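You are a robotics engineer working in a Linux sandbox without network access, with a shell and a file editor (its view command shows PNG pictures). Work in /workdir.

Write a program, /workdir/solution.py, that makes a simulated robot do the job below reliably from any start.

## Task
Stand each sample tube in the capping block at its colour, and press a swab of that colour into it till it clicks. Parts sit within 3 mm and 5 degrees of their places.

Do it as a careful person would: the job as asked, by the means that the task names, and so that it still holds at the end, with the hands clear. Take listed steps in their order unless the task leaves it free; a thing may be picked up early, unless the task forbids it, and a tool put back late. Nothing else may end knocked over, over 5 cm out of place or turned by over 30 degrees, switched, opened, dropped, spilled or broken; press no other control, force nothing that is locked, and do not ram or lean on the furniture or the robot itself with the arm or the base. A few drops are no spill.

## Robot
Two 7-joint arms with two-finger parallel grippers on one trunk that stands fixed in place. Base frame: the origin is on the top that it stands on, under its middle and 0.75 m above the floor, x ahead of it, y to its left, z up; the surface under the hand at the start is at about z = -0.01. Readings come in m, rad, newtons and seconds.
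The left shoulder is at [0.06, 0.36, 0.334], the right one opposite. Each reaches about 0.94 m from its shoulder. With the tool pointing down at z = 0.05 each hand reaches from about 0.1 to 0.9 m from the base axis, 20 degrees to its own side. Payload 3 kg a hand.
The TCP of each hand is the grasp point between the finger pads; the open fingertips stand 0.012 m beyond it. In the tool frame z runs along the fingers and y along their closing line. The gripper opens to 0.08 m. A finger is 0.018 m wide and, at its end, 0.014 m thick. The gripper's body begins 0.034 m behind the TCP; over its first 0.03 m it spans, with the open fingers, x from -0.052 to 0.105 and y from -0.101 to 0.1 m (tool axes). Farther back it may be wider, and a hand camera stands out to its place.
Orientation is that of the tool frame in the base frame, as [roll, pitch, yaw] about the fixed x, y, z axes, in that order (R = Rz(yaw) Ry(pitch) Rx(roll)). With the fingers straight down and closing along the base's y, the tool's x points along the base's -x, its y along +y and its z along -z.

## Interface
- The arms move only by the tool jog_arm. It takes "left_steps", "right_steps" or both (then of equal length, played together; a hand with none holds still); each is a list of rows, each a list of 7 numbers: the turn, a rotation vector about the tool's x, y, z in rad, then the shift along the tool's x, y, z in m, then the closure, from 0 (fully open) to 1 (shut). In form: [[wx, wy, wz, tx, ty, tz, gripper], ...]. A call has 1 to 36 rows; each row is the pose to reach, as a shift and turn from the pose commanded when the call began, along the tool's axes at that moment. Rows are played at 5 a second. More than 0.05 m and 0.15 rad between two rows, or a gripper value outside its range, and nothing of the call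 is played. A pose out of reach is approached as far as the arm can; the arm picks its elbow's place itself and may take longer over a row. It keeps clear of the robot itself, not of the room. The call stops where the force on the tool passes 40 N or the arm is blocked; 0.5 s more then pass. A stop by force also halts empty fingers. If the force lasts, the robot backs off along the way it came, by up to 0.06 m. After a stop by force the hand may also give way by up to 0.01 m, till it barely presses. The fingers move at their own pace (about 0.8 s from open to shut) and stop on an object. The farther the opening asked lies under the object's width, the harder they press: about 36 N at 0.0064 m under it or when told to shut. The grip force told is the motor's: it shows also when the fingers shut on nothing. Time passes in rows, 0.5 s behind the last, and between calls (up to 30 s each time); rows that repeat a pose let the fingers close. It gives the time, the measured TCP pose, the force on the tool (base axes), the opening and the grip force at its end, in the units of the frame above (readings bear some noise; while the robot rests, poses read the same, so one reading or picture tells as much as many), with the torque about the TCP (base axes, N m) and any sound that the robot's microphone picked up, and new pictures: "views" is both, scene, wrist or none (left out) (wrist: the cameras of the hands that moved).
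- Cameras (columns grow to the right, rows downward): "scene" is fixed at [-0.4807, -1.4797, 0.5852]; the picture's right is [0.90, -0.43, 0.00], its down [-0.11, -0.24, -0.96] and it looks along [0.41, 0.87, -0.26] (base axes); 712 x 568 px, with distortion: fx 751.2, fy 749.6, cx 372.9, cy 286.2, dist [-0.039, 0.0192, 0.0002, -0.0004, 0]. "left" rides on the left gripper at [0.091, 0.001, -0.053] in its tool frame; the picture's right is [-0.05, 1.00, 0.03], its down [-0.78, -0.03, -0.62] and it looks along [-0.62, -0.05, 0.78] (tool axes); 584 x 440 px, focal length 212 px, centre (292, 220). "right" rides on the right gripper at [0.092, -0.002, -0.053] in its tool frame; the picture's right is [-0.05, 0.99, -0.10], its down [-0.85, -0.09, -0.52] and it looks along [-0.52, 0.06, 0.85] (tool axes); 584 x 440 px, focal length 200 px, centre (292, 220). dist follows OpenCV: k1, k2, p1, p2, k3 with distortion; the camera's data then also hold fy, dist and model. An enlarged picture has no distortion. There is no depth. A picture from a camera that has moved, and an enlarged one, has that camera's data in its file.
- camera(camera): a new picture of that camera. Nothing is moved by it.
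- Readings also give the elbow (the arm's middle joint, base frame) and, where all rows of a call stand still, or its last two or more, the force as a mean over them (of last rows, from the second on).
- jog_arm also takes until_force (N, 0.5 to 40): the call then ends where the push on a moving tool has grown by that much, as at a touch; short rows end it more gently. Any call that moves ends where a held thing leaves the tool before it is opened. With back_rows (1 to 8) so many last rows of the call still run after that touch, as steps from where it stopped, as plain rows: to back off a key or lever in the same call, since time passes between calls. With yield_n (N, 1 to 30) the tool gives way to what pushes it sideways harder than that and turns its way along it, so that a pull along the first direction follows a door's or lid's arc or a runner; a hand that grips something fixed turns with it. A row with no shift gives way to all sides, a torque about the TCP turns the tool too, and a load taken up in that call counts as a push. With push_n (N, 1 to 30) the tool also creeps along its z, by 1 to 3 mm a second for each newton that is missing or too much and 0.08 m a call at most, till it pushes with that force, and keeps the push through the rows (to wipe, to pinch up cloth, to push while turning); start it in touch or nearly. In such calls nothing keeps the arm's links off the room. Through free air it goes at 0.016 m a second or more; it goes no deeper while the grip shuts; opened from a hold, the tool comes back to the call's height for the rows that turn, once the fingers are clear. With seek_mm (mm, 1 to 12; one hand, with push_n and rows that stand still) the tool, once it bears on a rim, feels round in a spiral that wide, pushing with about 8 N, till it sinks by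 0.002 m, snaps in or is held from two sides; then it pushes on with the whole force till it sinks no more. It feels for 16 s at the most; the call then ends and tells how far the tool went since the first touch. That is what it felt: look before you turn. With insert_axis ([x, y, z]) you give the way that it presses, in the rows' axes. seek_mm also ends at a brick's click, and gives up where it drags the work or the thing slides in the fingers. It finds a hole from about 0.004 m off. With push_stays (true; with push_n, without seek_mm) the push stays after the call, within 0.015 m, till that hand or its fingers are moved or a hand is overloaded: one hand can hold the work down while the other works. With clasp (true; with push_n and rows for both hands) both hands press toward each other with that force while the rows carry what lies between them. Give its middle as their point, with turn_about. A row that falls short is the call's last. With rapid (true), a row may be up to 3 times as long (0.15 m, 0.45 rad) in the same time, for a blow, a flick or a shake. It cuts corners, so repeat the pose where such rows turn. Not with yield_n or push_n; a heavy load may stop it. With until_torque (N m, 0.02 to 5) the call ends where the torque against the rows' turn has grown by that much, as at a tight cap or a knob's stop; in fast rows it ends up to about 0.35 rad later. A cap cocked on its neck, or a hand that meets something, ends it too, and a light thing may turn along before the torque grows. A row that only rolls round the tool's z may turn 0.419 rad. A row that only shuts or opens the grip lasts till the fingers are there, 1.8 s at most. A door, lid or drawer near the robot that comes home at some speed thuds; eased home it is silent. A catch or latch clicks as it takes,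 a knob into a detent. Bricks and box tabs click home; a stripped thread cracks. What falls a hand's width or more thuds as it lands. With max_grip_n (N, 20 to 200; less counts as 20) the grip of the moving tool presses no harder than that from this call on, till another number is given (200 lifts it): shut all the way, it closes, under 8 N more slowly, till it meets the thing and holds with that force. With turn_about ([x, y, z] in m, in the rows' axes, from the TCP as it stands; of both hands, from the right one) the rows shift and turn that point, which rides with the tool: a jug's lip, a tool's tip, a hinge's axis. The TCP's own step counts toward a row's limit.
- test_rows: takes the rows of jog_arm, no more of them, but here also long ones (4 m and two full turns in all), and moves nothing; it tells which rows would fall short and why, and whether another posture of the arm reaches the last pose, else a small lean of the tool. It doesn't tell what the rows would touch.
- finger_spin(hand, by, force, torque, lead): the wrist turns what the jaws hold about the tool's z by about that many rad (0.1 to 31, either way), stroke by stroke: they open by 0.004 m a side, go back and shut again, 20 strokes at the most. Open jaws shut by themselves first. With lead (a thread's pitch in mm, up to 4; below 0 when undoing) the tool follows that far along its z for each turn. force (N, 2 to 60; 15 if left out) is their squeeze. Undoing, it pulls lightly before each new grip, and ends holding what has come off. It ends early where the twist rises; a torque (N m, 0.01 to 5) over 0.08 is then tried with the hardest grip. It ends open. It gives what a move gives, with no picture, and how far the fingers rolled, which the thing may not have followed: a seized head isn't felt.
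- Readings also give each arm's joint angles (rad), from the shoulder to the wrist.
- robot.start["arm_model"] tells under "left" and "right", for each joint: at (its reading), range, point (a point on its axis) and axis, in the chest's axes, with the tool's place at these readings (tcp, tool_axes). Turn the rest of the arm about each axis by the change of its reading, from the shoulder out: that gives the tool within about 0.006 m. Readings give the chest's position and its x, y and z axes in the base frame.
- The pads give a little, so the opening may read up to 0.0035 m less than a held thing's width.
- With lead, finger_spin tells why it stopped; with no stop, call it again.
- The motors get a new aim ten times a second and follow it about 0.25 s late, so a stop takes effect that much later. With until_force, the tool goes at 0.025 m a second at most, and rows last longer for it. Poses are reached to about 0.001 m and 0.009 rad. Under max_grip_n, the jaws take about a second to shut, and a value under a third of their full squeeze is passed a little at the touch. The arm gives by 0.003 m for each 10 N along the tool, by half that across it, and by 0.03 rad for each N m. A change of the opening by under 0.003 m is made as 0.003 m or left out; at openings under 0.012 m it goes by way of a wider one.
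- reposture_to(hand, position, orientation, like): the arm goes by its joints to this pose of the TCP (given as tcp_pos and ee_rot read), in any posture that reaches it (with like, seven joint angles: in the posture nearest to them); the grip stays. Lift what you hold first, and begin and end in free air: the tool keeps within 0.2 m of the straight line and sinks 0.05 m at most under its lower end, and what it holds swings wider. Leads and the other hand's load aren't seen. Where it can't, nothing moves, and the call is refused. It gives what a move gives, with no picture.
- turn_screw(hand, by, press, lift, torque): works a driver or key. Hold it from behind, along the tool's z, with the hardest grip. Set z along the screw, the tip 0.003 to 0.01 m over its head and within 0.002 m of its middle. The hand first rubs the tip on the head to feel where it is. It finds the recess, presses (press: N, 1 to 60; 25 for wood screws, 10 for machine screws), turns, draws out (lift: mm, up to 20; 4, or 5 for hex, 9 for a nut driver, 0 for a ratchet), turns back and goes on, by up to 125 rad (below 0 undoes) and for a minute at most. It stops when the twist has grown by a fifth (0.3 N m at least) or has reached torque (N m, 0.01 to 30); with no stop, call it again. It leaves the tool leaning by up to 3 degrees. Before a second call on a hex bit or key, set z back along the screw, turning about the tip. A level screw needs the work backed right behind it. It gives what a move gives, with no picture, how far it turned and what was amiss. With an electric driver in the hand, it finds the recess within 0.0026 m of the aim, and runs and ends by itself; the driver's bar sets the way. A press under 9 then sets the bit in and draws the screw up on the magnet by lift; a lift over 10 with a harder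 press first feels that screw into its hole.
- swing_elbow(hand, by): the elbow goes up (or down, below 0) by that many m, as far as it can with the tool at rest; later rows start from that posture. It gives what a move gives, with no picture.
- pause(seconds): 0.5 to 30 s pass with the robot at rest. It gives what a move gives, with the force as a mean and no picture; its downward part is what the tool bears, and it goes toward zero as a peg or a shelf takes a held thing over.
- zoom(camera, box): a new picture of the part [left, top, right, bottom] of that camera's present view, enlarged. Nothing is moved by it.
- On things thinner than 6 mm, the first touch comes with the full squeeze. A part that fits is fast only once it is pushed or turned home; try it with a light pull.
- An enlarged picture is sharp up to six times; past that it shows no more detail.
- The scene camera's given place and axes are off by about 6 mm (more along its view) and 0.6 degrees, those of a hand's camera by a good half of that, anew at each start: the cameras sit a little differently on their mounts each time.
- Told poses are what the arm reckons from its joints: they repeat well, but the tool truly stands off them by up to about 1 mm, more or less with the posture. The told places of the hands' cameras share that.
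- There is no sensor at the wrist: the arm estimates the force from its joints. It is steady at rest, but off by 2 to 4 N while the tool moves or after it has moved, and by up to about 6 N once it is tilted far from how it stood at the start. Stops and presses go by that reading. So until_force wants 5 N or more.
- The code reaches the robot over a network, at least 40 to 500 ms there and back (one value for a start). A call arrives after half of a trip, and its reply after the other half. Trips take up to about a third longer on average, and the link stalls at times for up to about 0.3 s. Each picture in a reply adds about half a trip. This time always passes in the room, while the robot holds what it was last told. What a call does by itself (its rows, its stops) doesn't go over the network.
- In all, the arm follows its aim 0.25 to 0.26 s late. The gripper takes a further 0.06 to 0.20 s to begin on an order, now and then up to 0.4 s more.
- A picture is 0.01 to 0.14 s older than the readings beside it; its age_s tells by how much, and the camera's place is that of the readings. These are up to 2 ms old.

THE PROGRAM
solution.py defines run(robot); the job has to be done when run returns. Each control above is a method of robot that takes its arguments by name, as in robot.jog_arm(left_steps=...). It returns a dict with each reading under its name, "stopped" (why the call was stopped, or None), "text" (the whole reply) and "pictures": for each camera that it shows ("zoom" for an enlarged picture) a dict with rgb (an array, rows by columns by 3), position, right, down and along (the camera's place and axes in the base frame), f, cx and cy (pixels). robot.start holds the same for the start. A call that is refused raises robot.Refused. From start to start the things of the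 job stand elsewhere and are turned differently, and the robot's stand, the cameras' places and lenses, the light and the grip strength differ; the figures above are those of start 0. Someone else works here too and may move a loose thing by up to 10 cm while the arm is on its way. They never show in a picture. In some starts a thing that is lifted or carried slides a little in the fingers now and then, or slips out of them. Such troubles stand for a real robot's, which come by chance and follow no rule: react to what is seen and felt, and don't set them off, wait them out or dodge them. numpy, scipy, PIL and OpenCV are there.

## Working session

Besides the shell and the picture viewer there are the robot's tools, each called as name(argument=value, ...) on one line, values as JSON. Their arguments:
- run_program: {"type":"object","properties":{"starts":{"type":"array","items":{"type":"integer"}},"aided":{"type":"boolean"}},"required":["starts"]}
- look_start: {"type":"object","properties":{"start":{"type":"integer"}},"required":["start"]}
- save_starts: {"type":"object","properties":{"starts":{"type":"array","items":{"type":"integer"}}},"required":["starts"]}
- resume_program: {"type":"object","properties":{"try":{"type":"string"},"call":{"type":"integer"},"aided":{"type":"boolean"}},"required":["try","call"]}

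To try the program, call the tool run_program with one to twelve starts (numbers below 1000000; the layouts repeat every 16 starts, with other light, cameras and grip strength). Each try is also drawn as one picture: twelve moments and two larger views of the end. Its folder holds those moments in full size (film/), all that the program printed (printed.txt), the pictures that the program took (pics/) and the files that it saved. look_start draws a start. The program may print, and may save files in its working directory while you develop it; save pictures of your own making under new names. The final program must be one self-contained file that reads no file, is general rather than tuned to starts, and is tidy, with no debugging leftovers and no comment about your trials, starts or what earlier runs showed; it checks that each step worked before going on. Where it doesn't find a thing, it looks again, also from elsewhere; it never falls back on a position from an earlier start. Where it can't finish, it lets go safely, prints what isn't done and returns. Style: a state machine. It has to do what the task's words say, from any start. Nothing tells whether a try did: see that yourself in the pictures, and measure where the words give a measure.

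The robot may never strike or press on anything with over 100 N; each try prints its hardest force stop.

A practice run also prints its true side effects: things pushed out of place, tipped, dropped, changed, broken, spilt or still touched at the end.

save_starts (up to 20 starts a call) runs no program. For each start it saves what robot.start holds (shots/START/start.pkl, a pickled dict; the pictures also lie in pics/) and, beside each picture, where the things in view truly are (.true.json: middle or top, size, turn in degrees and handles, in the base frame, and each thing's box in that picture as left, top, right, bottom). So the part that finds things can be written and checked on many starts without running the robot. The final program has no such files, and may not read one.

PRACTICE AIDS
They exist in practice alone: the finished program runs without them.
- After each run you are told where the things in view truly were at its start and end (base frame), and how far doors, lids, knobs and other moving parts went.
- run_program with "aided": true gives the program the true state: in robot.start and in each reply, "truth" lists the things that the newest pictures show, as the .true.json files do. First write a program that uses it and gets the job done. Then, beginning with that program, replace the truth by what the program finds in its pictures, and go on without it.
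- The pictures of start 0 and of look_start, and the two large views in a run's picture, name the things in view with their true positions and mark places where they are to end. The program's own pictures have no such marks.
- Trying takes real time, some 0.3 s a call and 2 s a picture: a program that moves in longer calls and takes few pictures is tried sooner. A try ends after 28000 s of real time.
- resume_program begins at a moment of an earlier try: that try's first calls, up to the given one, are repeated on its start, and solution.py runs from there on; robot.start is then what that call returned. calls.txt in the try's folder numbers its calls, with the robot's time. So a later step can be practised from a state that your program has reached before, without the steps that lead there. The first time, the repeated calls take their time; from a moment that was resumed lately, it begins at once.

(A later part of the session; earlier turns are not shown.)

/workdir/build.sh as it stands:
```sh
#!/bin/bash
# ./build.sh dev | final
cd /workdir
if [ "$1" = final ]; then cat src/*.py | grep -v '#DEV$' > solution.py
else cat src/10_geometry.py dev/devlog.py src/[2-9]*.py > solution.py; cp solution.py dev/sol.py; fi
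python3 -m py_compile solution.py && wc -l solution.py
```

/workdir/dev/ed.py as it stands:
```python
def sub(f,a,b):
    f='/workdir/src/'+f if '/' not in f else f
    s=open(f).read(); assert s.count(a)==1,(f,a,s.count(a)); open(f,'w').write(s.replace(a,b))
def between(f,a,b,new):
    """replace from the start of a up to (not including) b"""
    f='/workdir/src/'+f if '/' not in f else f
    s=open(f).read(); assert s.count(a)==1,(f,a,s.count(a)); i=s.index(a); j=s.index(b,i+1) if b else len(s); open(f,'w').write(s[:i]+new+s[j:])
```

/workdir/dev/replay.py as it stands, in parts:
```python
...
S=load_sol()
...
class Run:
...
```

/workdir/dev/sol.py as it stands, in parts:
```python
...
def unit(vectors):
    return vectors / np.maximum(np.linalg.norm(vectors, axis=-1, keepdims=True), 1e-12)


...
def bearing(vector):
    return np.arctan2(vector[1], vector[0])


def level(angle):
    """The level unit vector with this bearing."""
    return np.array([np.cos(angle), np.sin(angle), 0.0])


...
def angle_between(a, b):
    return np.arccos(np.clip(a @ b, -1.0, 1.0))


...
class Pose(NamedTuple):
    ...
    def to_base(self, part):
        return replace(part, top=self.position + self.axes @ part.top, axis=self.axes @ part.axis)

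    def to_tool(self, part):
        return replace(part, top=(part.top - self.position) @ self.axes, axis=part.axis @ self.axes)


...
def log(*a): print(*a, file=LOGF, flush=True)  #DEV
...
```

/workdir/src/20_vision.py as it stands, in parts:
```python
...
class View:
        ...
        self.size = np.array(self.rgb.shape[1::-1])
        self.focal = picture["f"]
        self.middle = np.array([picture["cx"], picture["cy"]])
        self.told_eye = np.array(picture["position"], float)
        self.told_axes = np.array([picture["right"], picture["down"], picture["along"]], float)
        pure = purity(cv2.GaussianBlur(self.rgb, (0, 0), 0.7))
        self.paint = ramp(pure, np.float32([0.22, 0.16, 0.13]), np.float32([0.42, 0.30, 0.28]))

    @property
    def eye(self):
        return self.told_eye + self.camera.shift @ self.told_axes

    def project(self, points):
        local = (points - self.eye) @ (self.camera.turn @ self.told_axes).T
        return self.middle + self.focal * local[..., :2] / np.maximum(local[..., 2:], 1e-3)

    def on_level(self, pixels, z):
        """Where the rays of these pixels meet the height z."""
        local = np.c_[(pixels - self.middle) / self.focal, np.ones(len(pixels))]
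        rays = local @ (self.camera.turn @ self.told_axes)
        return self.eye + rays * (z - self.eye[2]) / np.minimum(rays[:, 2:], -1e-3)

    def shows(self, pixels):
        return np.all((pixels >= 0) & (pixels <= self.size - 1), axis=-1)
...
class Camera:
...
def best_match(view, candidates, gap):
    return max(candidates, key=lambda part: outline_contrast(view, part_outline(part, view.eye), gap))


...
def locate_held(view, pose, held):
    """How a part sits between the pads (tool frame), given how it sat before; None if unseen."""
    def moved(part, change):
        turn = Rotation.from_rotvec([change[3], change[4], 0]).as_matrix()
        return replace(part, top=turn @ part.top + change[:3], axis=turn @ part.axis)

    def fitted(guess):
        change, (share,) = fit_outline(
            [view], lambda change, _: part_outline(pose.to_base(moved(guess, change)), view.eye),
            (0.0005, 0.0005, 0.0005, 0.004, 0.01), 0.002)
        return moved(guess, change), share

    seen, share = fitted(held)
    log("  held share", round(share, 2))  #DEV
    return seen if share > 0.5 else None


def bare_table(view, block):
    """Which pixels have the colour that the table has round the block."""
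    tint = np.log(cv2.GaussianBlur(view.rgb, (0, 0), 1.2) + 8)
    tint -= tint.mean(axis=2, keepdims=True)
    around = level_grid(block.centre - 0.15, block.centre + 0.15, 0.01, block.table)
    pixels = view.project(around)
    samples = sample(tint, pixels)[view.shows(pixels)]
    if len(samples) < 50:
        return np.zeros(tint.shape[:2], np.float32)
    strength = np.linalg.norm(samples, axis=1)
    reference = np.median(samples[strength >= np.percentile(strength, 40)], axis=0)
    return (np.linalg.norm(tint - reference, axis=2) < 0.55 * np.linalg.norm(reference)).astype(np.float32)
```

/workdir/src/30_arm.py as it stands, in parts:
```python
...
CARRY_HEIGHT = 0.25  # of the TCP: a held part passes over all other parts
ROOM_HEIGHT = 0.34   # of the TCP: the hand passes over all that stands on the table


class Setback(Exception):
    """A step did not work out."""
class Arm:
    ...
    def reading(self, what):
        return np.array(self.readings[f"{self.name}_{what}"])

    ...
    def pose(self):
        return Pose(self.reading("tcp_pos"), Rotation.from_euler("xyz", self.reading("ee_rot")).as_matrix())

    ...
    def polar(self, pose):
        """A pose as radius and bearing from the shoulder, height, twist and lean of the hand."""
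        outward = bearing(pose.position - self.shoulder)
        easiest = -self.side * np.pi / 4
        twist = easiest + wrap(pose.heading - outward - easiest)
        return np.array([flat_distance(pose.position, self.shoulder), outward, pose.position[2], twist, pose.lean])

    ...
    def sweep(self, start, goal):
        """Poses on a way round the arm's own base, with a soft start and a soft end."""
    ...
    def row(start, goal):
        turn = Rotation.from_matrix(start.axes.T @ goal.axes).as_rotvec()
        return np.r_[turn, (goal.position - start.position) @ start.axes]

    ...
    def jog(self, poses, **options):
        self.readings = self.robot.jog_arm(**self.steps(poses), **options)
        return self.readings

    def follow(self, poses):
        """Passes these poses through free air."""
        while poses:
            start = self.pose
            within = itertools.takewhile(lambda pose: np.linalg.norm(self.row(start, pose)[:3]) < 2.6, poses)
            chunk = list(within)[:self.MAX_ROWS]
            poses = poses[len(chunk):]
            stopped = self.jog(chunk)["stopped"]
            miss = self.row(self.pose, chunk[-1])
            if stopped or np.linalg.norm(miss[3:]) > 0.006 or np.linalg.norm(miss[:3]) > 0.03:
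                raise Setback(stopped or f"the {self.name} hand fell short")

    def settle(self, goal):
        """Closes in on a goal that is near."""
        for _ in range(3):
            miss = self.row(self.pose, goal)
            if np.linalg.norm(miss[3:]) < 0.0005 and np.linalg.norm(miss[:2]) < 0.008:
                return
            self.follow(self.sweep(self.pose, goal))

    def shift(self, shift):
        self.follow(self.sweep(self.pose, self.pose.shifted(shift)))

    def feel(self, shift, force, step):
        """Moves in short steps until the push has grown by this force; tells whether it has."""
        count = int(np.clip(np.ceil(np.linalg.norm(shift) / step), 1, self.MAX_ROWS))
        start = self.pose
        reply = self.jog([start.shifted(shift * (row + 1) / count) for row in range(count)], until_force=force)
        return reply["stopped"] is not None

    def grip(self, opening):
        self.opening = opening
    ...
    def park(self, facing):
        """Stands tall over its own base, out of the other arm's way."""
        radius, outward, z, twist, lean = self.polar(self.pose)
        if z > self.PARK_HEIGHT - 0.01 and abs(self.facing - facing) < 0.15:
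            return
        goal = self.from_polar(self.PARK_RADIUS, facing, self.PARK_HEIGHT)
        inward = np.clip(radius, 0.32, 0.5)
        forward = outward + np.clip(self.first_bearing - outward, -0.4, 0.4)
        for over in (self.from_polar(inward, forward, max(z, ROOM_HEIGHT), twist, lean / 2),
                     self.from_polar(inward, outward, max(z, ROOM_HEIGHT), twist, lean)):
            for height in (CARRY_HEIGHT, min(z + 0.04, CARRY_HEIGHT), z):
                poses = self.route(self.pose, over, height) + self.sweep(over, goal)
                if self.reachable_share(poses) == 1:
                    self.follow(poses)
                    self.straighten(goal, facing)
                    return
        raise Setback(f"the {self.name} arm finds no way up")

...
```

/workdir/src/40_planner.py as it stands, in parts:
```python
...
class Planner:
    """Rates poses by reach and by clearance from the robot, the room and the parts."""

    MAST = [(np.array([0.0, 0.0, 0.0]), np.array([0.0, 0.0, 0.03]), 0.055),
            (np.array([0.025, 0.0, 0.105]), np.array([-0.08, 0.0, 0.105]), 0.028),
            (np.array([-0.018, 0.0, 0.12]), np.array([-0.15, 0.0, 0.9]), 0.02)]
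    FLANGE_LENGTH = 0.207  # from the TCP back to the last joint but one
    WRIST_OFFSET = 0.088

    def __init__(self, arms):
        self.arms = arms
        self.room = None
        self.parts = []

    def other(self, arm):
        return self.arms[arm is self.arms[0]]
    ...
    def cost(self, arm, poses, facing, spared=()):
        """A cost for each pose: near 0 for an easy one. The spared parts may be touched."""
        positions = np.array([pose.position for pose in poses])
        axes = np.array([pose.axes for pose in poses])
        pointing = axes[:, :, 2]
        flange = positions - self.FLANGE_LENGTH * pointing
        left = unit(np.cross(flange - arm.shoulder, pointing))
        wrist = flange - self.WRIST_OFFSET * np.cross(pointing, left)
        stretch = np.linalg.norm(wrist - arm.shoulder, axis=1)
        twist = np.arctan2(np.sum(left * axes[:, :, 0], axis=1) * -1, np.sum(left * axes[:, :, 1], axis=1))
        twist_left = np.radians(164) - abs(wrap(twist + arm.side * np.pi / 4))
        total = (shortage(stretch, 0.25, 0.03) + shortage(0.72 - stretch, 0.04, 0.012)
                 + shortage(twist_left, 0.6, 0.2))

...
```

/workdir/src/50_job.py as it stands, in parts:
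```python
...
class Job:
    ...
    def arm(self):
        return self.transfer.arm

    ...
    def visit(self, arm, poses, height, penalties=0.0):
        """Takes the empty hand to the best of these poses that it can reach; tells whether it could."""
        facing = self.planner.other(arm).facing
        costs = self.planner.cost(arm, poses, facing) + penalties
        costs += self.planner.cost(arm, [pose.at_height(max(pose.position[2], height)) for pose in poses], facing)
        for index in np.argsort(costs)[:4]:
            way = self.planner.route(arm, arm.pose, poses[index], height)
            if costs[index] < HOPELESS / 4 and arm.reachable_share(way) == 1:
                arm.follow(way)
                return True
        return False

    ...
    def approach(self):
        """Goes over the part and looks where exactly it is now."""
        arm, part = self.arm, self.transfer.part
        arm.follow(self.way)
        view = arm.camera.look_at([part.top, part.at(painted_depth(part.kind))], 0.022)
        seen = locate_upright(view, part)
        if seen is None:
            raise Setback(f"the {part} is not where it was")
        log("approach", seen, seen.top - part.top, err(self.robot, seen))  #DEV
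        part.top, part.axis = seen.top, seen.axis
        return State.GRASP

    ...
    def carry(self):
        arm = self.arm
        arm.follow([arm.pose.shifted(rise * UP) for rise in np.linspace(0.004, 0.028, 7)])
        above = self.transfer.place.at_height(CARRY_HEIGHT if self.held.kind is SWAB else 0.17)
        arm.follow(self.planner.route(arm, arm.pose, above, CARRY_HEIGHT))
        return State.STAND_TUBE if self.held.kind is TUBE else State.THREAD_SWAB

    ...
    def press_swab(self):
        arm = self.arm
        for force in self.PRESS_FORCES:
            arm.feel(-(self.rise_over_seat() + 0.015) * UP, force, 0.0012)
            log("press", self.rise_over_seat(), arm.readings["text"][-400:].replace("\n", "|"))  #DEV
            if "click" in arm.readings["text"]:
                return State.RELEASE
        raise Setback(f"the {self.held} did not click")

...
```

View /workdir/pics/r.png

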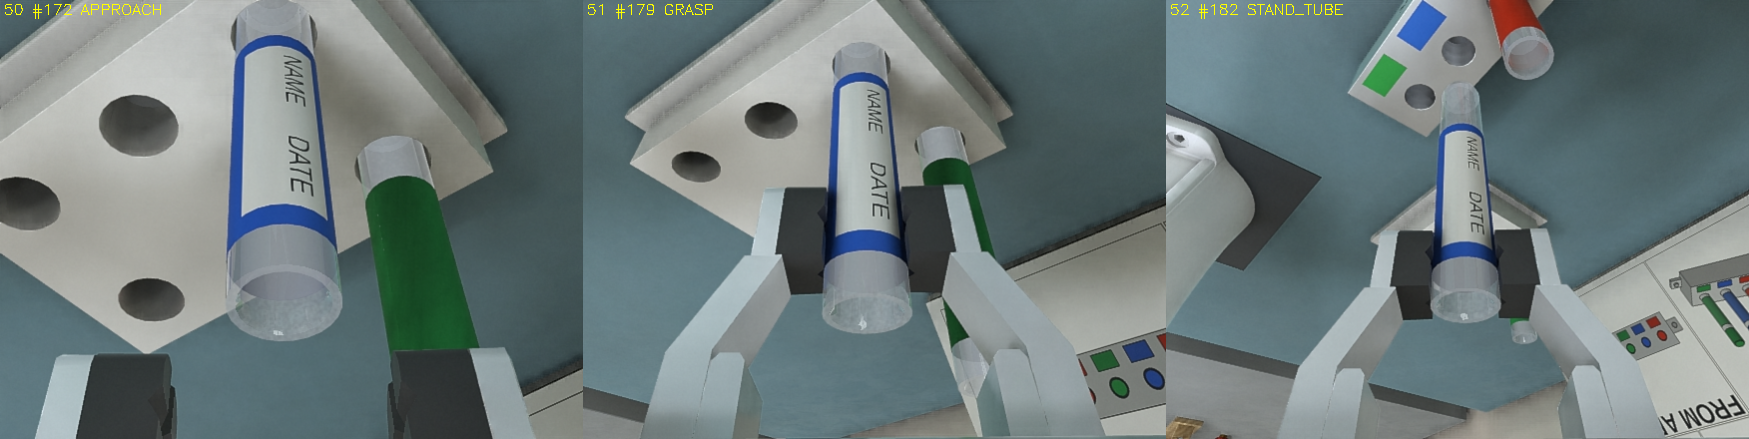

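View /workdir/runs/011_start9/film.png

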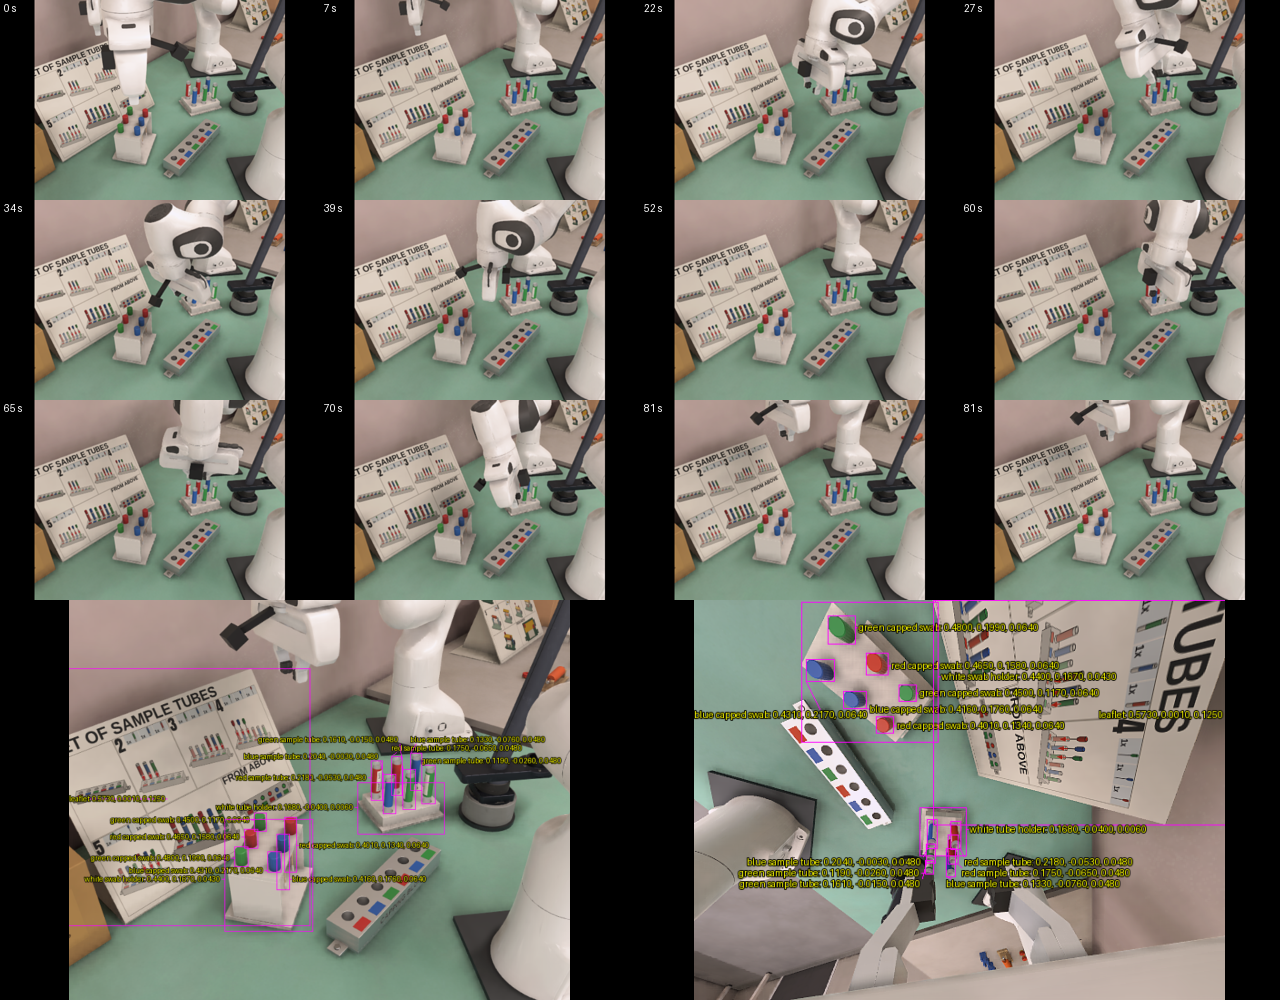

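```bash
cd /workdir && head -16 runs/011_start9/log.txt | cut -c1-200; cat > dev/null.py <<'E'
import sys,re,ast; sys.path.insert(0,'/workdir/dev')
from replay import *
from scipy.spatial.transform import Rotation as R
def fk(m,q):
    Rm=np.eye(3); t=np.zeros(3); P=[];A=[]
    for p,a,d in zip(np.array(m['point']),np.array(m['axis']),np.array(q)-m['at']):
        a=a/np.linalg.norm(a)
        P.append(Rm@p+t);A.append(Rm@a)
        r=R.from_rotvec(a*d).as_matrix(); t=t+Rm@(p-r@p); Rm=Rm@r
    tcp=Rm@m['tcp']+t
    P=np.array(P);A=np.array(A)
    return tcp,np.r_[np.cross(A,tcp-P).T,A.T],P
def rows(name):
    r=Run(name); out=[]
    for l in open(r.dir+'/log.txt'):
        m=re.match(r'  # (\d+) (\w+) (\w+) ([\d.]+) (\[.*?\]) q (\[.*?\])',l)
        if m: out.append((int(m[1]),m[2],m[3],float(m[4]),np.array(eval(m[5])),np.array(eval(m[6]))))
    return r,out
if __name__=='__main__':
  for name in sys.argv[1:]:
    r,out=rows(name); M=r.L['start']['arm_model']
    for h in M: print(h,M[h]['at'], M[h]['range'])
    for n,call,h,t,p,q in out[::1 if len(out)<50 else 4]:
        tcp,J,P=fk(M[h],q); nv=np.linalg.svd(J)[2][-1]; nv*=np.sign(nv[0])
        w=P[5]-P[1]; side=S.unit(np.cross([0,0,1],w))
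        print(n,call[:4],h[0],t,q,'n',nv.round(2),'g0',round(nv@(q-M[h]['at']),2),'gmid',round(nv@(q-np.mean(M[h]['range'],1)),2),'lat',round((P[3]-P[1])@side,3))
E
python3 dev/null.py 011_start9 011_start7
```

```text
STATE FIND_BLOCK 0.6
  # 2 jog_arm left 2.5 [0.4001, 0.3547, 0.5001] q [0.024, -0.37, -0.009, 1.983, 0.0, 1.974, 0.003] F [-2.7, -0.6, -2.6] w 0.08 0.0 {} []
  # 3 zoom {'camera': 'left', 'box': [14, 47, 291, 255]}
  # 5 jog_arm left 7.1 [0.361, 0.3555, 0.7498] q [0.024, -0.38, -0.003, 1.297, -0.005, 2.229, 0.003] F [0.0, -0.7, -2.3] w 0.0301 0.0 {} []
  # 7 jog_arm right 10.6 [0.3502, -0.1832, 0.5008] q [0.48, -0.372, 0.054, 1.981, 0.01, 1.976, -0.017] F [1.5, 0.5, 0.2] w 0.08 0.1 {} []
  # 8 zoom {'camera': 'right', 'box': [195, 120, 480, 334]}
  # 10 jog_arm right 15.2 [0.3178, -0.2039, 0.7496] q [0.454, -0.382, 0.051, 1.299, 0.024, 2.227, -0.026] F [2.5, 0.7, 0.7] w 0.0299 0.2 {} []
  # 11 zoom {'camera': 'scene', 'box': [206, 195, 668, 563]}
blocks [array([0.261 , 0.1974, 0.036 ]), array([0.2506, 0.1823, 0.036 ]), array([0.2431, 0.1939, 0.036 ])]
STATE CALIBRATE 0.7
  # 13 jog_arm left 21.7 [0.316, 0.1393, 0.2007] q [0.038, -0.625, 0.894, 2.913, 0.475, 0.658, 0.948] F [-0.2, -1.0, 0.5] w 0.0301 0.0 {} []
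  # 14 zoom {'camera': 'left', 'box': [294, 0, 570, 208]}
  # 16 jog_arm left 26.9 [0.261, 0.1969, 0.2705] q [0.243, -0.641, 0.428, 2.749, 0.202, 1.396, -0.206] F [-0.7, -1.4, -2.4] w 0.0301 0.0 {} []
  # 17 zoom {'camera': 'left', 'box': [214, 131, 368, 247]}
  # 19 jog_arm left 33.6 [0.2885, 0.1688, 0.1891] q [0.717, -0.457, -0.18, 2.932, 0.337, 0.822, -2.19] F [1.5, -1.6, -0.5] w 0.0301 0.1 {} []
  # 20 zoom {'camera': 'left', 'box': [6, 0, 294, 217]}
left [0.02217, -0.55659, -0.00663, 2.5707, -0.00401, 1.12766, 0.0185] [[-2.86234, 2.86234], [-1.72788, 1.72788], [-2.86234, 2.86234], [0.10472, 3.03687], [-2.86234, 2.86234], [-0.57596, 3.12414], [-3.64774, 2.07694]]
right [0.4578, 0.02199, 0.08796, 2.05006, -0.00175, 1.06814, 0.54751] [[-2.86234, 2.86234], [-1.72788, 1.72788], [-2.86234, 2.86234], [0.10472, 3.03687], [-2.86234, 2.86234], [-0.57596, 3.12414], [-3.64774, 2.07694]]
2 jog_ l 2.5 [ 0.024 -0.37  -0.009  1.983  0.     1.974  0.003] n [ 0.76 -0.   -0.61  0.   -0.13 -0.    0.22] g0 -0.0 gmid 0.2 lat 0.001
5 jog_ l 7.1 [ 0.024 -0.38  -0.003  1.297 -0.005  2.229  0.003] n [ 0.82 -0.   -0.46 -0.   -0.21  0.    0.26] g0 -0.0 gmid 0.23 lat 0.0
7 jog_ r 10.6 [ 0.48  -0.372  0.054  1.981  0.01   1.976 -0.017] n [ 0.76  0.01 -0.6   0.   -0.13 -0.    0.22] g0 -0.1 gmid 0.49 lat 0.007
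10 jog_ r 15.2 [ 0.454 -0.382  0.051  1.299  0.024  2.227 -0.026] n [ 0.82  0.02 -0.46  0.   -0.22 -0.01  0.26] g0 -0.16 gmid 0.53 lat 0.008
13 jog_ l 21.7 [ 0.038 -0.625  0.894  2.913  0.475  0.658  0.948] n [ 0.39  0.26 -0.5   0.05 -0.58 -0.16  0.41] g0 -0.27 gmid -0.0 lat -0.153
16 jog_ l 26.9 [ 0.243 -0.641  0.428  2.749  0.202  1.396 -0.206] n [ 0.63  0.17 -0.61  0.02 -0.31 -0.08  0.33] g0 -0.3 gmid -0.07 lat -0.093
19 jog_ l 33.6 [ 0.717 -0.457 -0.18   2.932  0.337  0.822 -2.19 ] n [ 0.57 -0.05 -0.66  0.02 -0.38 -0.09  0.28] g0 -0.21 gmid 0.1 lat 0.027
22 jog_ l 38.0 [ 0.792 -0.361 -0.101  2.906 -0.059  0.597 -2.656] n [ 0.56 -0.02 -0.66 -0.   -0.41  0.01  0.29] g0 -0.27 gmid -0.01 lat 0.012
25 jog_ l 46.4 [-0.063 -0.618  0.093  1.862  0.054  1.894 -0.848] n [ 0.79  0.04 -0.43  0.01 -0.27 -0.02  0.35] g0 -0.45 gmid -0.16 lat -0.03
26 jog_ l 49.9 [-0.29  -0.398  0.164  1.306  0.084  2.225 -0.101] n [ 0.82  0.05 -0.44  0.01 -0.23 -0.02  0.27] g0 -0.41 gmid -0.19 lat -0.028
27 repo l 51.5 [-0.01  -0.387  0.012  1.306  0.009  2.222 -0.01 ] n [ 0.82  0.   -0.46  0.   -0.22 -0.    0.26] g0 -0.05 gmid 0.19 lat -0.002
29 jog_ r 59.5 [ 0.679  0.291  0.593  2.14  -0.501  0.695  1.281] n [ 0.63 -0.13 -0.66  0.03  0.32 -0.1  -0.21] g0 -0.5 gmid -0.52 lat -0.043
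32 jog_ r 64.1 [ 0.62   0.546  0.764  1.587 -0.314  1.562  0.227] n [ 0.5  -0.26 -0.69  0.02  0.36 -0.1  -0.25] g0 -0.61 gmid -0.75 lat -0.07
35 jog_ r 70.1 [ 0.066  0.7    1.164  2.058 -0.387  0.813 -1.325] n [ 0.28 -0.44 -0.35  0.04  0.64 -0.16 -0.42] g0 -0.2 gmid -0.62 lat -0.151
38 jog_ r 75.1 [ 0.152  0.726  1.187  2.012 -0.822  0.997 -2.176] n [ 0.28 -0.49 -0.42  0.06  0.54 -0.34 -0.3 ] g0 -0.51 gmid -0.73 lat -0.153
41 jog_ r 80.6 [-0.815  0.55   1.848  2.183 -0.574  1.182 -2.276] n [ 0.33  0.57 -0.13 -0.06 -0.55  0.29  0.4 ] g0 -1.14 gmid -0.54 lat -0.149
left [0.15621, 0.11781, 0.09355, 2.02214, -0.01309, 1.00234, 0.25604] [[-2.86234, 2.86234], [-1.72788, 1.72788], [-2.86234, 2.86234], [0.10472, 3.03687], [-2.86234, 2.86234], [-0.57596, 3.12414], [-3.64774, 2.07694]]
right [0.05812, -0.05812, 0.09791, 2.08759, 0.00593, 1.1116, 0.15464] [[-2.86234, 2.86234], [-1.72788, 1.72788], [-2.86234, 2.86234], [0.10472, 3.03687], [-2.86234, 2.86234], [-0.57596, 3.12414], [-3.64774, 2.07694]]
2 jog_ l 3.8 [ 0.161 -0.368  0.07   1.981  0.012  1.977 -0.028] n [ 0.75  0.02 -0.61  0.   -0.13 -0.    0.22] g0 -0.06 gmid 0.23 lat -0.009
13 jog_ l 23.9 [ 0.22  -0.557  1.152  2.77   0.616  0.6    0.531] n [ 0.34  0.35 -0.4   0.06 -0.6  -0.22  0.43] g0 -0.77 gmid -0.17 lat -0.157
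25 jog_ l 49.2 [-0.063 -0.627  0.283  1.881  0.168  1.861 -1.075] n [ 0.77  0.13 -0.42  0.02 -0.28 -0.07  0.35] g0 -0.93 gmid -0.43 lat -0.085
32 jog_ r 67.7 [ 0.305 -0.274  0.836  2.393  0.173  1.339 -0.164] n [ 0.68  0.2  -0.64  0.01 -0.22 -0.04  0.21] g0 -0.46 gmid -0.28 lat 0.063
42 jog_ r 92.2 [-0.358 -0.419  0.276  1.309  0.147  2.231 -0.176] n [ 0.82  0.09 -0.41  0.01 -0.24 -0.05  0.29] g0 -0.64 gmid -0.35 lat 0.05
59 jog_ l 117.4 [ 0.232 -0.379  0.002  1.297  0.003  2.229 -0.019] n [ 0.82  0.   -0.46  0.   -0.21 -0.    0.26] g0 0.03 gmid 0.39 lat -0.0
75 repo l 145.8 [ 0.569 -0.387  0.026  1.306  0.005  2.224 -0.016] n [ 0.82  0.01 -0.46  0.   -0.22 -0.    0.27] g0 0.29 gmid 0.65 lat -0.004
81 jog_ r 155.2 [ 0.784  0.527  0.469  1.972 -0.361  0.719  0.607] n [ 0.55 -0.15 -0.59  0.03  0.48 -0.1  -0.3 ] g0 -0.18 gmid -0.45 lat -0.055
86 jog_ r 166.5 [ 0.634  0.077  0.6    2.464 -0.077  0.62   0.419] n [ 0.7  -0.04 -0.7   0.    0.11 -0.   -0.08] g0 0.02 gmid -0.07 lat -0.013
92 jog_ r 179.9 [ 0.707  0.312  0.483  2.454 -0.326  0.436  0.592] n [ 0.61 -0.11 -0.55  0.03  0.45 -0.07 -0.32] g0 -0.09 gmid -0.37 lat -0.042
99 jog_ r 192.1 [ 0.731  0.585  0.457  1.873 -0.367  0.77   0.515] n [ 0.53 -0.15 -0.59  0.03  0.49 -0.11 -0.3 ] g0 -0.21 gmid -0.48 lat -0.056
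104 jog_ r 199.8 [ 0.759  0.649  0.421  1.874 -0.405  0.696  0.546] n [ 0.51 -0.15 -0.55  0.04  0.53 -0.12 -0.33] g0 -0.23 gmid -0.51 lat -0.057
110 jog_ r 210.2 [ 0.599 -0.042  0.623  2.587  0.042  0.602  0.314] n [ 0.7   0.02 -0.71  0.   -0.06 -0.    0.05] g0 0.01 gmid 0.03 lat 0.008
115 jog_ r 217.7 [ 0.599  0.11   0.593  2.595 -0.133  0.463  0.436] n [ 0.7  -0.05 -0.67  0.01  0.2  -0.01 -0.14] g0 -0.02 gmid -0.17 lat -0.019
119 jog_ r 227.2 [ 0.593  0.096  0.606  2.597 -0.12   0.482  0.431] n [ 0.7  -0.05 -0.68  0.    0.17 -0.01 -0.12] g0 -0.02 gmid -0.16 lat -0.017
126 jog_ r 238.8 [ 0.703  0.717  0.56   1.693 -0.469  0.866 -0.632] n [ 0.47 -0.2  -0.58  0.04  0.53 -0.15 -0.3 ] g0 -0.12 gmid -0.37 lat -0.072
130 jog_ r 244.9 [ 0.724  0.782  0.525  1.688 -0.504  0.808 -0.614] n [ 0.46 -0.2  -0.56  0.04  0.56 -0.16 -0.31] g0 -0.12 gmid -0.37 lat -0.072
136 jog_ r 256.3 [ 0.463 -0.182  0.761  2.707  0.201  0.583 -1.047] n [ 0.63  0.11 -0.68  0.01 -0.29 -0.03  0.21] g0 -0.49 gmid -0.32 lat 0.04
141 jog_ r 267.7 [ 0.447  0.162  0.67   2.702 -0.333  0.339 -0.667] n [ 0.66 -0.09 -0.59  0.02  0.37 -0.05 -0.27] g0 0.04 gmid -0.2 lat -0.032
148 jog_ r 280.5 [ 0.843  0.813  0.471  1.494 -0.424  0.932  0.569] n [ 0.45 -0.17 -0.6   0.04  0.56 -0.13 -0.28] g0 -0.38 gmid -0.63 lat -0.058
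153 jog_ r 289.6 [ 0.829  0.834  0.489  1.491 -0.452  0.927  0.581] n [ 0.44 -0.18 -0.59  0.04  0.57 -0.14 -0.28] g0 -0.43 gmid -0.68 lat -0.061
158 jog_ r 299.2 [ 0.599 -0.297  0.614  2.824  0.312  0.588  0.056] n [ 0.58  0.11 -0.65  0.02 -0.38 -0.06  0.27] g0 -0.14 gmid 0.09 lat 0.055
163 jog_ r 310.7 [ 0.476  0.065  0.642  2.831 -0.136  0.267  0.379] n [ 0.71 -0.04 -0.66  0.01  0.21 -0.01 -0.15] g0 -0.12 gmid -0.27 lat -0.013
170 jog_ r 323.8 [ 0.878  0.906  0.518  1.435 -0.408  1.045  0.609] n [ 0.42 -0.2  -0.6   0.04  0.57 -0.14 -0.28] g0 -0.47 gmid -0.72 lat -0.065
176 jog_ r 336.2 [ 0.532 -0.363  0.639  2.841  0.325  0.768 -0.178] n [ 0.58  0.14 -0.65  0.02 -0.38 -0.08  0.28] g0 -0.29 gmid -0.04 lat 0.07
181 jog_ r 348.2 [ 0.471 -0.195  0.7    2.861  0.257  0.586 -0.119] n [ 0.62  0.09 -0.69  0.01 -0.3  -0.04  0.21] g0 -0.27 gmid -0.1 lat 0.04
189 jog_ r 360.2 [ 0.771  0.737  0.583  1.649 -0.438  1.033  0.288] n [ 0.47 -0.22 -0.6   0.04  0.51 -0.15 -0.28] g0 -0.4 gmid -0.64 lat -0.073
193 jog_ r 366.6 [ 0.798  0.805  0.548  1.634 -0.464  0.991  0.309] n [ 0.46 -0.21 -0.58  0.04  0.54 -0.16 -0.29] g0 -0.4 gmid -0.65 lat -0.074
199 jog_ r 380.4 [ 0.478 -0.291  0.684  2.958  0.356  0.593 -0.236] n [ 0.55  0.12 -0.67  0.02 -0.4  -0.07  0.27] g0 -0.37 gmid -0.13 lat 0.059
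206 jog_ r 399.6 [ 0.199 -0.407  0.195  1.309  0.089  2.227 -0.117] n [ 0.82  0.06 -0.43  0.01 -0.23 -0.03  0.28] g0 -0.08 gmid 0.19 lat 0.035
212 jog_ l 412.7 [ 0.846  0.604  0.469  1.752 -0.284  1.     0.384] n [ 0.54 -0.16 -0.63  0.02  0.45 -0.09 -0.28] g0 -0.11 gmid -0.36 lat 0.055
216 jog_ l 418.7 [ 0.862  0.661  0.449  1.752 -0.311  0.944  0.396] n [ 0.52 -0.16 -0.61  0.03  0.49 -0.1  -0.29] g0 -0.12 gmid -0.39 lat 0.057
222 jog_ l 429.9 [ 0.665 -0.597  0.384  2.806  0.255  1.058 -0.049] n [ 0.59  0.13 -0.61  0.02 -0.39 -0.09  0.32] g0 -0.16 gmid 0.27 lat -0.076
227 jog_ l 440.0 [ 0.62  -0.236  0.468  2.904  0.241  0.609 -0.017] n [ 0.61  0.07 -0.69  0.01 -0.31 -0.04  0.22] g0 -0.11 gmid 0.18 lat -0.034
231 jog_ l 451.1 [ 0.592 -0.164  0.49   2.896  0.188  0.552  0.026] n [ 0.64  0.05 -0.7   0.01 -0.25 -0.02  0.18] g0 -0.09 gmid 0.15 lat -0.025
```

```bash
cd /workdir && python3 - <<'E'
import sys; sys.path.insert(0,'dev')
from ed import *
between('30_arm.py','    def follow(self, poses):','    def shift(self','''    def follow(self, poses):
        """Passes these poses through free air."""
        stopped = self.jog(poses)["stopped"]
        miss = self.row(self.pose, poses[-1])
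        if stopped or np.linalg.norm(miss[3:]) > 0.006 or np.linalg.norm(miss[:3]) > 0.03:
            raise Setback(stopped or f"the {self.name} hand fell short")

    def travel(self, poses):
        """Follows a long way in stretches, between which the elbow is kept from drifting aside."""
        while poses:
            twist, start = self.polar(self.pose)[3], self.pose
            within = itertools.takewhile(
                lambda pose: abs(self.polar(pose)[3] - twist) < 1.3 and np.linalg.norm(self.row(start, pose)[:3]) < 2.6,
                poses[1:self.MAX_ROWS])
            stretch = [poses[0], *within]
            poses = poses[len(stretch):]
            self.follow(stretch)
            if self.elbow_drift > 0.055:
                self.readings = self.robot.swing_elbow(hand=self.name, by=0.1)
                log("  drift", round(self.elbow_drift, 3))  #DEV

    def settle(self, goal):
        """Closes in on a goal that is near."""
        for _ in range(3):
            miss = goal.position - self.pose.position
            tipped = angle_between(goal.axes[:, 2], self.pose.axes[:, 2])
            if np.linalg.norm(miss * [1, 1, 0.4]) < 0.0008 and tipped < 0.01:
                return
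            self.follow(self.sweep(self.pose, goal))

''')
sub('30_arm.py','''    @property
    def holding(self):''','''    @property
    def elbow_drift(self):
        """How far the elbow stands beside the upright plane through the shoulder and the wrist."""
        wrist = self.pose.position - FLANGE_LENGTH * self.pose.axes[:, 2]
        return abs((self.reading("elbow") - self.shoulder) @ level(bearing(wrist - self.shoulder) + np.pi / 2))

    @property
    def holding(self):''')
sub('30_arm.py','''ROOM_HEIGHT = 0.34   # of the TCP: the hand passes over all that stands on the table
''','''ROOM_HEIGHT = 0.34   # of the TCP: the hand passes over all that stands on the table
FLANGE_LENGTH = 0.207  # from the TCP back to the last joint but one
''')
sub('30_arm.py','''                    self.follow(poses)
                    self.straighten''','''                    self.travel(poses)
                    self.straighten''')
sub('40_planner.py','''    FLANGE_LENGTH = 0.207  # from the TCP back to the last joint but one
''','')
sub('40_planner.py','self.FLANGE_LENGTH','FLANGE_LENGTH')
s=open('src/50_job.py').read()
s=s.replace('arm.follow(way)','arm.travel(way)').replace('arm.follow(self.way)','arm.travel(self.way)').replace('arm.follow(self.planner.route','arm.travel(self.planner.route')
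s=s.replace('''if "click" in arm.readings["text"]:''','''if re.search("snap|click", str(arm.readings.get("heard"))):''')
s=s.replace('''arm.readings["text"][-400:].replace("\\n", "|")''','''arm.readings.get("heard")''')
open('src/50_job.py','w').write(s)
between('20_vision.py','    seen, share = fitted(held)','\n\ndef bare_table','''    def slid(slides, shifts, tips):
        candidates = [pose.to_base(moved(held, np.r_[(shift, 0, 0) - slide * held.axis, 0, tip]))
                      for slide, shift, tip in itertools.product(slides, shifts, tips)]
        return pose.to_tool(best_match(view, candidates, 0.0015))

    searches = [((0.0,), (0.0,), (0.0,)),
                (np.arange(-0.012, 0.025, 0.001), (0.0,), (0.0,)),
                (np.arange(-0.012, 0.025, 0.002), np.arange(-0.008, 0.009, 0.004), np.arange(-0.3, 0.31, 0.05))]
    for search in searches:
        seen, share = fitted(slid(*search))
        log("  held share", round(share, 2))  #DEV
        if share > 0.5:
            return seen
    return None
''')
E
./build.sh dev
```

```text
1373 solution.py
```

run_program(starts=[3,9,0,4,6,14], aided=true)

```text
start 3: the program ran to its end; ended at 401 s after 229 calls; force stops 0; side effects: sample swab is still touched; picture: runs/012_start3/film.png
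truly, at the start (base frame, m): red sample tube middle [0.319, -0.288, 0.055], turned 48.0 degrees; blue sample tube middle [0.267, -0.285, 0.055], turned 24.0 degrees; green sample tube middle [0.27, -0.241, 0.055], turned 118.0 degrees; red sample tube middle [0.322, -0.244, 0.055], turned 7.0 degrees; blue sample tube middle [0.272, -0.197, 0.055], turned -136.0 degrees; green sample tube middle [0.324, -0.2, 0.055], turned 105.0 degrees; red capped swab middle [0.279, 0.259, 0.071], turned 14.0 degrees; blue capped swab middle [0.232, 0.185, 0.071], turned 166.0 degrees; green capped swab middle [0.235, 0.287, 0.071], turned 112.0 degrees; red capped swab middle [0.255, 0.222, 0.071], turned -48.0 degrees; blue capped swab middle [0.212, 0.25, 0.071], turned -167.0 degrees; green capped swab middle [0.188, 0.213, 0.071], turned 57.0 degrees; leaflet middle [0.568, -0.102, 0.132], turned -88.0 degrees; white tube holder middle [0.296, -0.242, 0.013], turned 87.0 degrees; taped carton of sample tubes middle [0.508, 0.448, 0.079], turned -73.0 degrees
truly, at the end (base frame, m): red sample tube middle [0.158, 0.083, 0.055], turned 46.0 degrees; blue sample tube middle [0.16, 0.044, 0.055], turned 24.0 degrees; green sample tube middle [0.16, 0.005, 0.055], turned 128.0 degrees; red sample tube middle [0.162, -0.035, 0.055], turned 6.0 degrees; blue sample tube middle [0.163, -0.076, 0.055], turned -145.0 degrees; green sample tube middle [0.164, -0.116, 0.055], turned 94.0 degrees; red capped swab middle [0.158, 0.083, 0.076], turned 34.0 degrees; blue capped swab middle [0.159, 0.044, 0.202], turned -174.0 degrees; green capped swab middle [0.235, 0.287, 0.071], turned 112.0 degrees; red capped swab middle [0.255, 0.222, 0.071], turned -48.0 degrees; blue capped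 swab middle [0.212, 0.25, 0.071], turned -167.0 degrees; green capped swab middle [0.188, 0.213, 0.071], turned 57.0 degrees; white swab holder middle [0.233, 0.236, 0.05], turned 57.0 degrees; white tube holder middle [0.296, -0.242, 0.013], turned 87.0 degrees
THREAD_SWAB: the tube is not to be seen in the block

start 9: the program ran to its end; ended at 197 s after 106 calls; force stops 0; side effects: sample tube is still touched; picture: runs/012_start9/film.png
truly, at the start (base frame, m): red sample tube middle [0.218, -0.053, 0.048], turned -137.0 degrees; blue sample tube middle [0.204, -0.003, 0.048], turned 49.0 degrees; green sample tube middle [0.119, -0.026, 0.048], turned 109.0 degrees; red sample tube middle [0.175, -0.065, 0.048], turned -67.0 degrees; blue sample tube middle [0.133, -0.076, 0.048], turned 43.0 degrees; green sample tube middle [0.161, -0.015, 0.048], turned 74.0 degrees; red capped swab middle [0.401, 0.134, 0.064], turned 4.0 degrees; blue capped swab middle [0.431, 0.217, 0.064], turned -113.0 degrees; green capped swab middle [0.45, 0.117, 0.064], turned -36.0 degrees; red capped swab middle [0.465, 0.158, 0.064], turned -33.0 degrees; blue capped swab middle [0.416, 0.176, 0.064], turned 20.0 degrees; green capped swab middle [0.48, 0.199, 0.064], turned 157.0 degrees; leaflet middle [0.573, 0.001, 0.125], turned -140.0 degrees; white swab holder middle [0.44, 0.167, 0.043], turned -110.0 degrees
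truly, at the end (base frame, m): red sample tube middle [0.327, 0.264, 0.048], turned -126.0 degrees; blue sample tube middle [0.204, -0.004, 0.048], turned 49.0 degrees; green sample tube middle [0.119, -0.026, 0.048], turned 109.0 degrees; red sample tube middle [0.175, -0.065, 0.048], turned -67.0 degrees; blue sample tube middle [0.133, -0.076, 0.048], turned 43.0 degrees; green sample tube middle [0.161, -0.015, 0.048], turned 74.0 degrees; red capped swab middle [0.401, 0.134, 0.064], turned 4.0 degrees; blue capped swab middle [0.431, 0.217, 0.064], turned -113.0 degrees; green capped swab middle [0.45, 0.117, 0.064], turned -36.0 degrees; red capped swab middle [0.465, 0.158, 0.064], turned -33.0 degrees; blue capped swab middle [0.416, 0.176, 0.064], turned 20.0 degrees; green capped swab middle [0.48, 0.199, 0.064], turned 157.0 degrees; white tube holder middle [0.168, -0.04, 0.006], turned -165.0 degrees; white swab holder middle [0.44, 0.167, 0.043], turned -110.0 degrees; leaflet middle [0.573, 0.001, 0.125], turned -140.0 degrees
GRASP: the blue tube is not to be seen in the fingers

start 0: the program ran to its end; ended at 225 s after 139 calls; force stops 0; side effects: sample tube is still touched; picture: runs/012_start0/film.png
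truly, at the start (base frame, m): red sample tube middle [0.335, -0.315, 0.046], turned 54.0 degrees; blue sample tube middle [0.333, -0.271, 0.046], turned 4.0 degrees; green sample tube middle [0.283, -0.317, 0.046], turned -173.0 degrees; red sample tube middle [0.281, -0.273, 0.046], turned 66.0 degrees; blue sample tube middle [0.336, -0.359, 0.046], turned -13.0 degrees; green sample tube middle [0.284, -0.361, 0.046], turned -88.0 degrees; red capped swab middle [0.125, 0.171, 0.062], turned -128.0 degrees; blue capped swab middle [0.192, 0.155, 0.062], turned -128.0 degrees; green capped swab middle [0.105, 0.21, 0.062], turned 116.0 degrees; red capped swab middle [0.171, 0.195, 0.062], turned -152.0 degrees; blue capped swab middle [0.145, 0.132, 0.062], turned 82.0 degrees; green capped swab middle [0.151, 0.234, 0.062], turned 57.0 degrees; leaflet middle [0.622, -0.048, 0.123], turned -90.0 degrees; taped carton of sample tubes middle [0.616, 0.389, 0.07], turned -92.0 degrees; white tube holder middle [0.309, -0.316, 0.004], turned -88.0 degrees
truly, at the end (base frame, m): blue sample tube middle [0.229, -0.036, 0.046], turned 6.0 degrees; green sample tube middle [0.229, -0.077, 0.07], turned -173.0 degrees; red sample tube middle [0.281, -0.273, 0.046], turned 66.0 degrees; blue sample tube middle [0.336, -0.359, 0.046], turned -13.0 degrees; green sample tube middle [0.284, -0.361, 0.046], turned -88.0 degrees; red capped swab middle [0.125, 0.171, 0.062], turned -128.0 degrees; blue capped swab middle [0.192, 0.155, 0.062], turned -128.0 degrees; green capped swab middle [0.105, 0.21, 0.062], turned 116.0 degrees; red capped swab middle [0.171, 0.195, 0.062], turned -152.0 degrees; blue capped swab middle [0.145, 0.132, 0.062], turned 82.0 degrees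; green capped swab middle [0.151, 0.234, 0.062], turned 57.0 degrees; white tube holder middle [0.309, -0.316, 0.004], turned -88.0 degrees; white swab holder middle [0.148, 0.183, 0.041], turned -63.0 degrees; leaflet middle [0.622, -0.048, 0.123], turned -90.0 degrees
STAND_TUBE: the green tube did not reach the bottom of its hole

start 4: the program ran to its end; ended at 466 s after 271 calls; force stops 0; side effects: sample swab is still touched; picture: runs/012_start4/film.png
truly, at the start (base frame, m): red sample tube middle [0.175, -0.254, 0.048], turned -177.0 degrees; blue sample tube middle [0.225, -0.266, 0.048], turned -86.0 degrees; green sample tube middle [0.185, -0.212, 0.048], turned 139.0 degrees; red sample tube middle [0.194, -0.169, 0.048], turned -14.0 degrees; blue sample tube middle [0.235, -0.223, 0.048], turned -13.0 degrees; green sample tube middle [0.245, -0.18, 0.048], turned -121.0 degrees; red capped swab middle [0.295, 0.205, 0.064], turned 145.0 degrees; blue capped swab middle [0.27, 0.241, 0.064], turned 27.0 degrees; green capped swab middle [0.363, 0.198, 0.064], turned 89.0 degrees; red capped swab middle [0.338, 0.234, 0.064], turned -72.0 degrees; blue capped swab middle [0.313, 0.271, 0.064], turned 73.0 degrees; green capped swab middle [0.32, 0.169, 0.064], turned -49.0 degrees; leaflet middle [0.541, -0.091, 0.125], turned -96.0 degrees; white swab holder middle [0.316, 0.22, 0.043], turned 125.0 degrees; taped carton of sample tubes middle [0.599, 0.477, 0.072], turned -91.0 degrees; white tube holder middle [0.21, -0.217, 0.006], turned 77.0 degrees
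truly, at the end (base frame, m): red sample tube middle [0.173, 0.034, 0.048], turned -167.0 degrees; blue sample tube middle [0.168, -0.005, 0.048], turned -86.0 degrees; green sample tube middle [0.177, 0.074, 0.048], turned 150.0 degrees; red sample tube middle [0.187, 0.152, 0.048], turned -32.0 degrees; blue sample tube middle [0.183, 0.113, 0.048], turned -3.0 degrees; red capped swab middle [0.295, 0.205, 0.064], turned 145.0 degrees; blue capped swab middle [0.27, 0.241, 0.064], turned 27.0 degrees; green capped swab middle [0.363, 0.198, 0.064], turned 89.0 degrees; red capped swab middle [0.187, 0.152, 0.068], turned -49.0 degrees; blue capped swab middle [0.183, 0.114, 0.203], turned 83.0 degrees; green capped swab middle [0.32, 0.169, 0.064], turned -49.0 degrees; white swab holder middle [0.316, 0.22, 0.043], turned 125.0 degrees; white tube holder middle [0.21, -0.217, 0.006], turned 77.0 degrees; leaflet middle [0.541, -0.091, 0.125], turned -96.0 degrees
THREAD_SWAB: the tube is not to be seen in the block

start 6: the program ran to its end; ended at 532 s after 315 calls; force stops 0; side effects: sample swab is still touched; picture: runs/012_start6/film.png
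truly, at the start (base frame, m): red sample tube middle [0.319, -0.22, 0.055], turned 11.0 degrees; blue sample tube middle [0.268, -0.228, 0.055], turned -11.0 degrees; green sample tube middle [0.326, -0.264, 0.055], turned 61.0 degrees; red sample tube middle [0.275, -0.272, 0.055], turned -69.0 degrees; blue sample tube middle [0.333, -0.307, 0.055], turned -164.0 degrees; green sample tube middle [0.282, -0.315, 0.055], turned -137.0 degrees; red capped swab middle [0.144, 0.241, 0.071], turned 36.0 degrees; blue capped swab middle [0.223, 0.176, 0.071], turned -139.0 degrees; green capped swab middle [0.174, 0.158, 0.071], turned -104.0 degrees; red capped swab middle [0.208, 0.217, 0.071], turned 21.0 degrees; blue capped swab middle [0.193, 0.259, 0.071], turned -19.0 degrees; green capped swab middle [0.159, 0.2, 0.071], turned 54.0 degrees; leaflet middle [0.567, -0.067, 0.132], turned -81.0 degrees; taped carton of sample tubes middle [0.549, 0.441, 0.079], turned -94.0 degrees; white tube holder middle [0.3, -0.268, 0.013], turned -81.0 degrees
truly, at the end (base frame, m): red sample tube middle [0.191, 0.056, 0.055], turned 11.0 degrees; blue sample tube middle [0.197, -0.103, 0.055], turned -5.0 degrees; green sample tube middle [0.198, -0.143, 0.055], turned 51.0 degrees; red sample tube middle [0.196, -0.064, 0.055], turned -68.0 degrees; blue sample tube middle [0.192, 0.016, 0.055], turned -163.0 degrees; green sample tube middle [0.194, -0.024, 0.055], turned -134.0 degrees; red capped swab middle [0.191, 0.056, 0.075], turned 4.0 degrees; blue capped swab middle [0.192, 0.016, 0.075], turned -149.0 degrees; green capped swab middle [0.194, -0.024, 0.075], turned -113.0 degrees; red capped swab middle [0.195, -0.064, 0.075], turned 11.0 degrees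; blue capped swab middle [0.199, -0.103, 0.203], turned 31.0 degrees; green capped swab middle [0.159, 0.2, 0.071], turned 54.0 degrees; white tube holder middle [0.3, -0.268, 0.013], turned -81.0 degrees; white swab holder middle [0.183, 0.209, 0.05], turned -70.0 degrees; leaflet middle [0.567, -0.067, 0.132], turned -81.0 degrees
THREAD_SWAB: the tube is not to be seen in the block

start 14: the program ran to its end; ended at 424 s after 266 calls; force stops 0; side effects: sample swab is still touched; picture: runs/012_start14/film.png
truly, at the start (base frame, m): red sample tube middle [0.37, 0.326, 0.047], turned 111.0 degrees; blue sample tube middle [0.318, 0.323, 0.047], turned 129.0 degrees; green sample tube middle [0.373, 0.282, 0.047], turned -106.0 degrees; red sample tube middle [0.321, 0.279, 0.047], turned -124.0 degrees; blue sample tube middle [0.376, 0.239, 0.047], turned 20.0 degrees; green sample tube middle [0.324, 0.235, 0.047], turned -107.0 degrees; red capped swab middle [0.141, -0.205, 0.063], turned -74.0 degrees; blue capped swab middle [0.219, -0.139, 0.063], turned -154.0 degrees; green capped swab middle [0.17, -0.122, 0.063], turned -109.0 degrees; red capped swab middle [0.205, -0.18, 0.063], turned -91.0 degrees; blue capped swab middle [0.156, -0.163, 0.063], turned 10.0 degrees; green capped swab middle [0.19, -0.222, 0.063], turned -52.0 degrees; leaflet middle [0.603, -0.013, 0.124], turned -93.0 degrees; taped carton of sample tubes middle [0.612, 0.506, 0.071], turned -88.0 degrees; white tube holder middle [0.347, 0.281, 0.005], turned -86.0 degrees
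truly, at the end (base frame, m): green sample tube middle [0.217, 0.095, 0.047], turned -96.0 degrees; red sample tube middle [0.213, 0.054, 0.047], turned -135.0 degrees; blue sample tube middle [0.211, 0.014, 0.047], turned 19.0 degrees; green sample tube middle [0.208, -0.026, 0.047], turned -108.0 degrees; red capped swab middle [0.141, -0.205, 0.063], turned -74.0 degrees; green capped swab middle [0.169, -0.122, 0.063], turned -108.0 degrees; blue capped swab middle [0.156, -0.163, 0.063], turned 10.0 degrees; white swab holder middle [0.18, -0.172, 0.042], turned -109.0 degrees; leaflet middle [0.603, -0.013, 0.124], turned -93.0 degrees
GRASP: the green swab is not to be seen in the fingers
```

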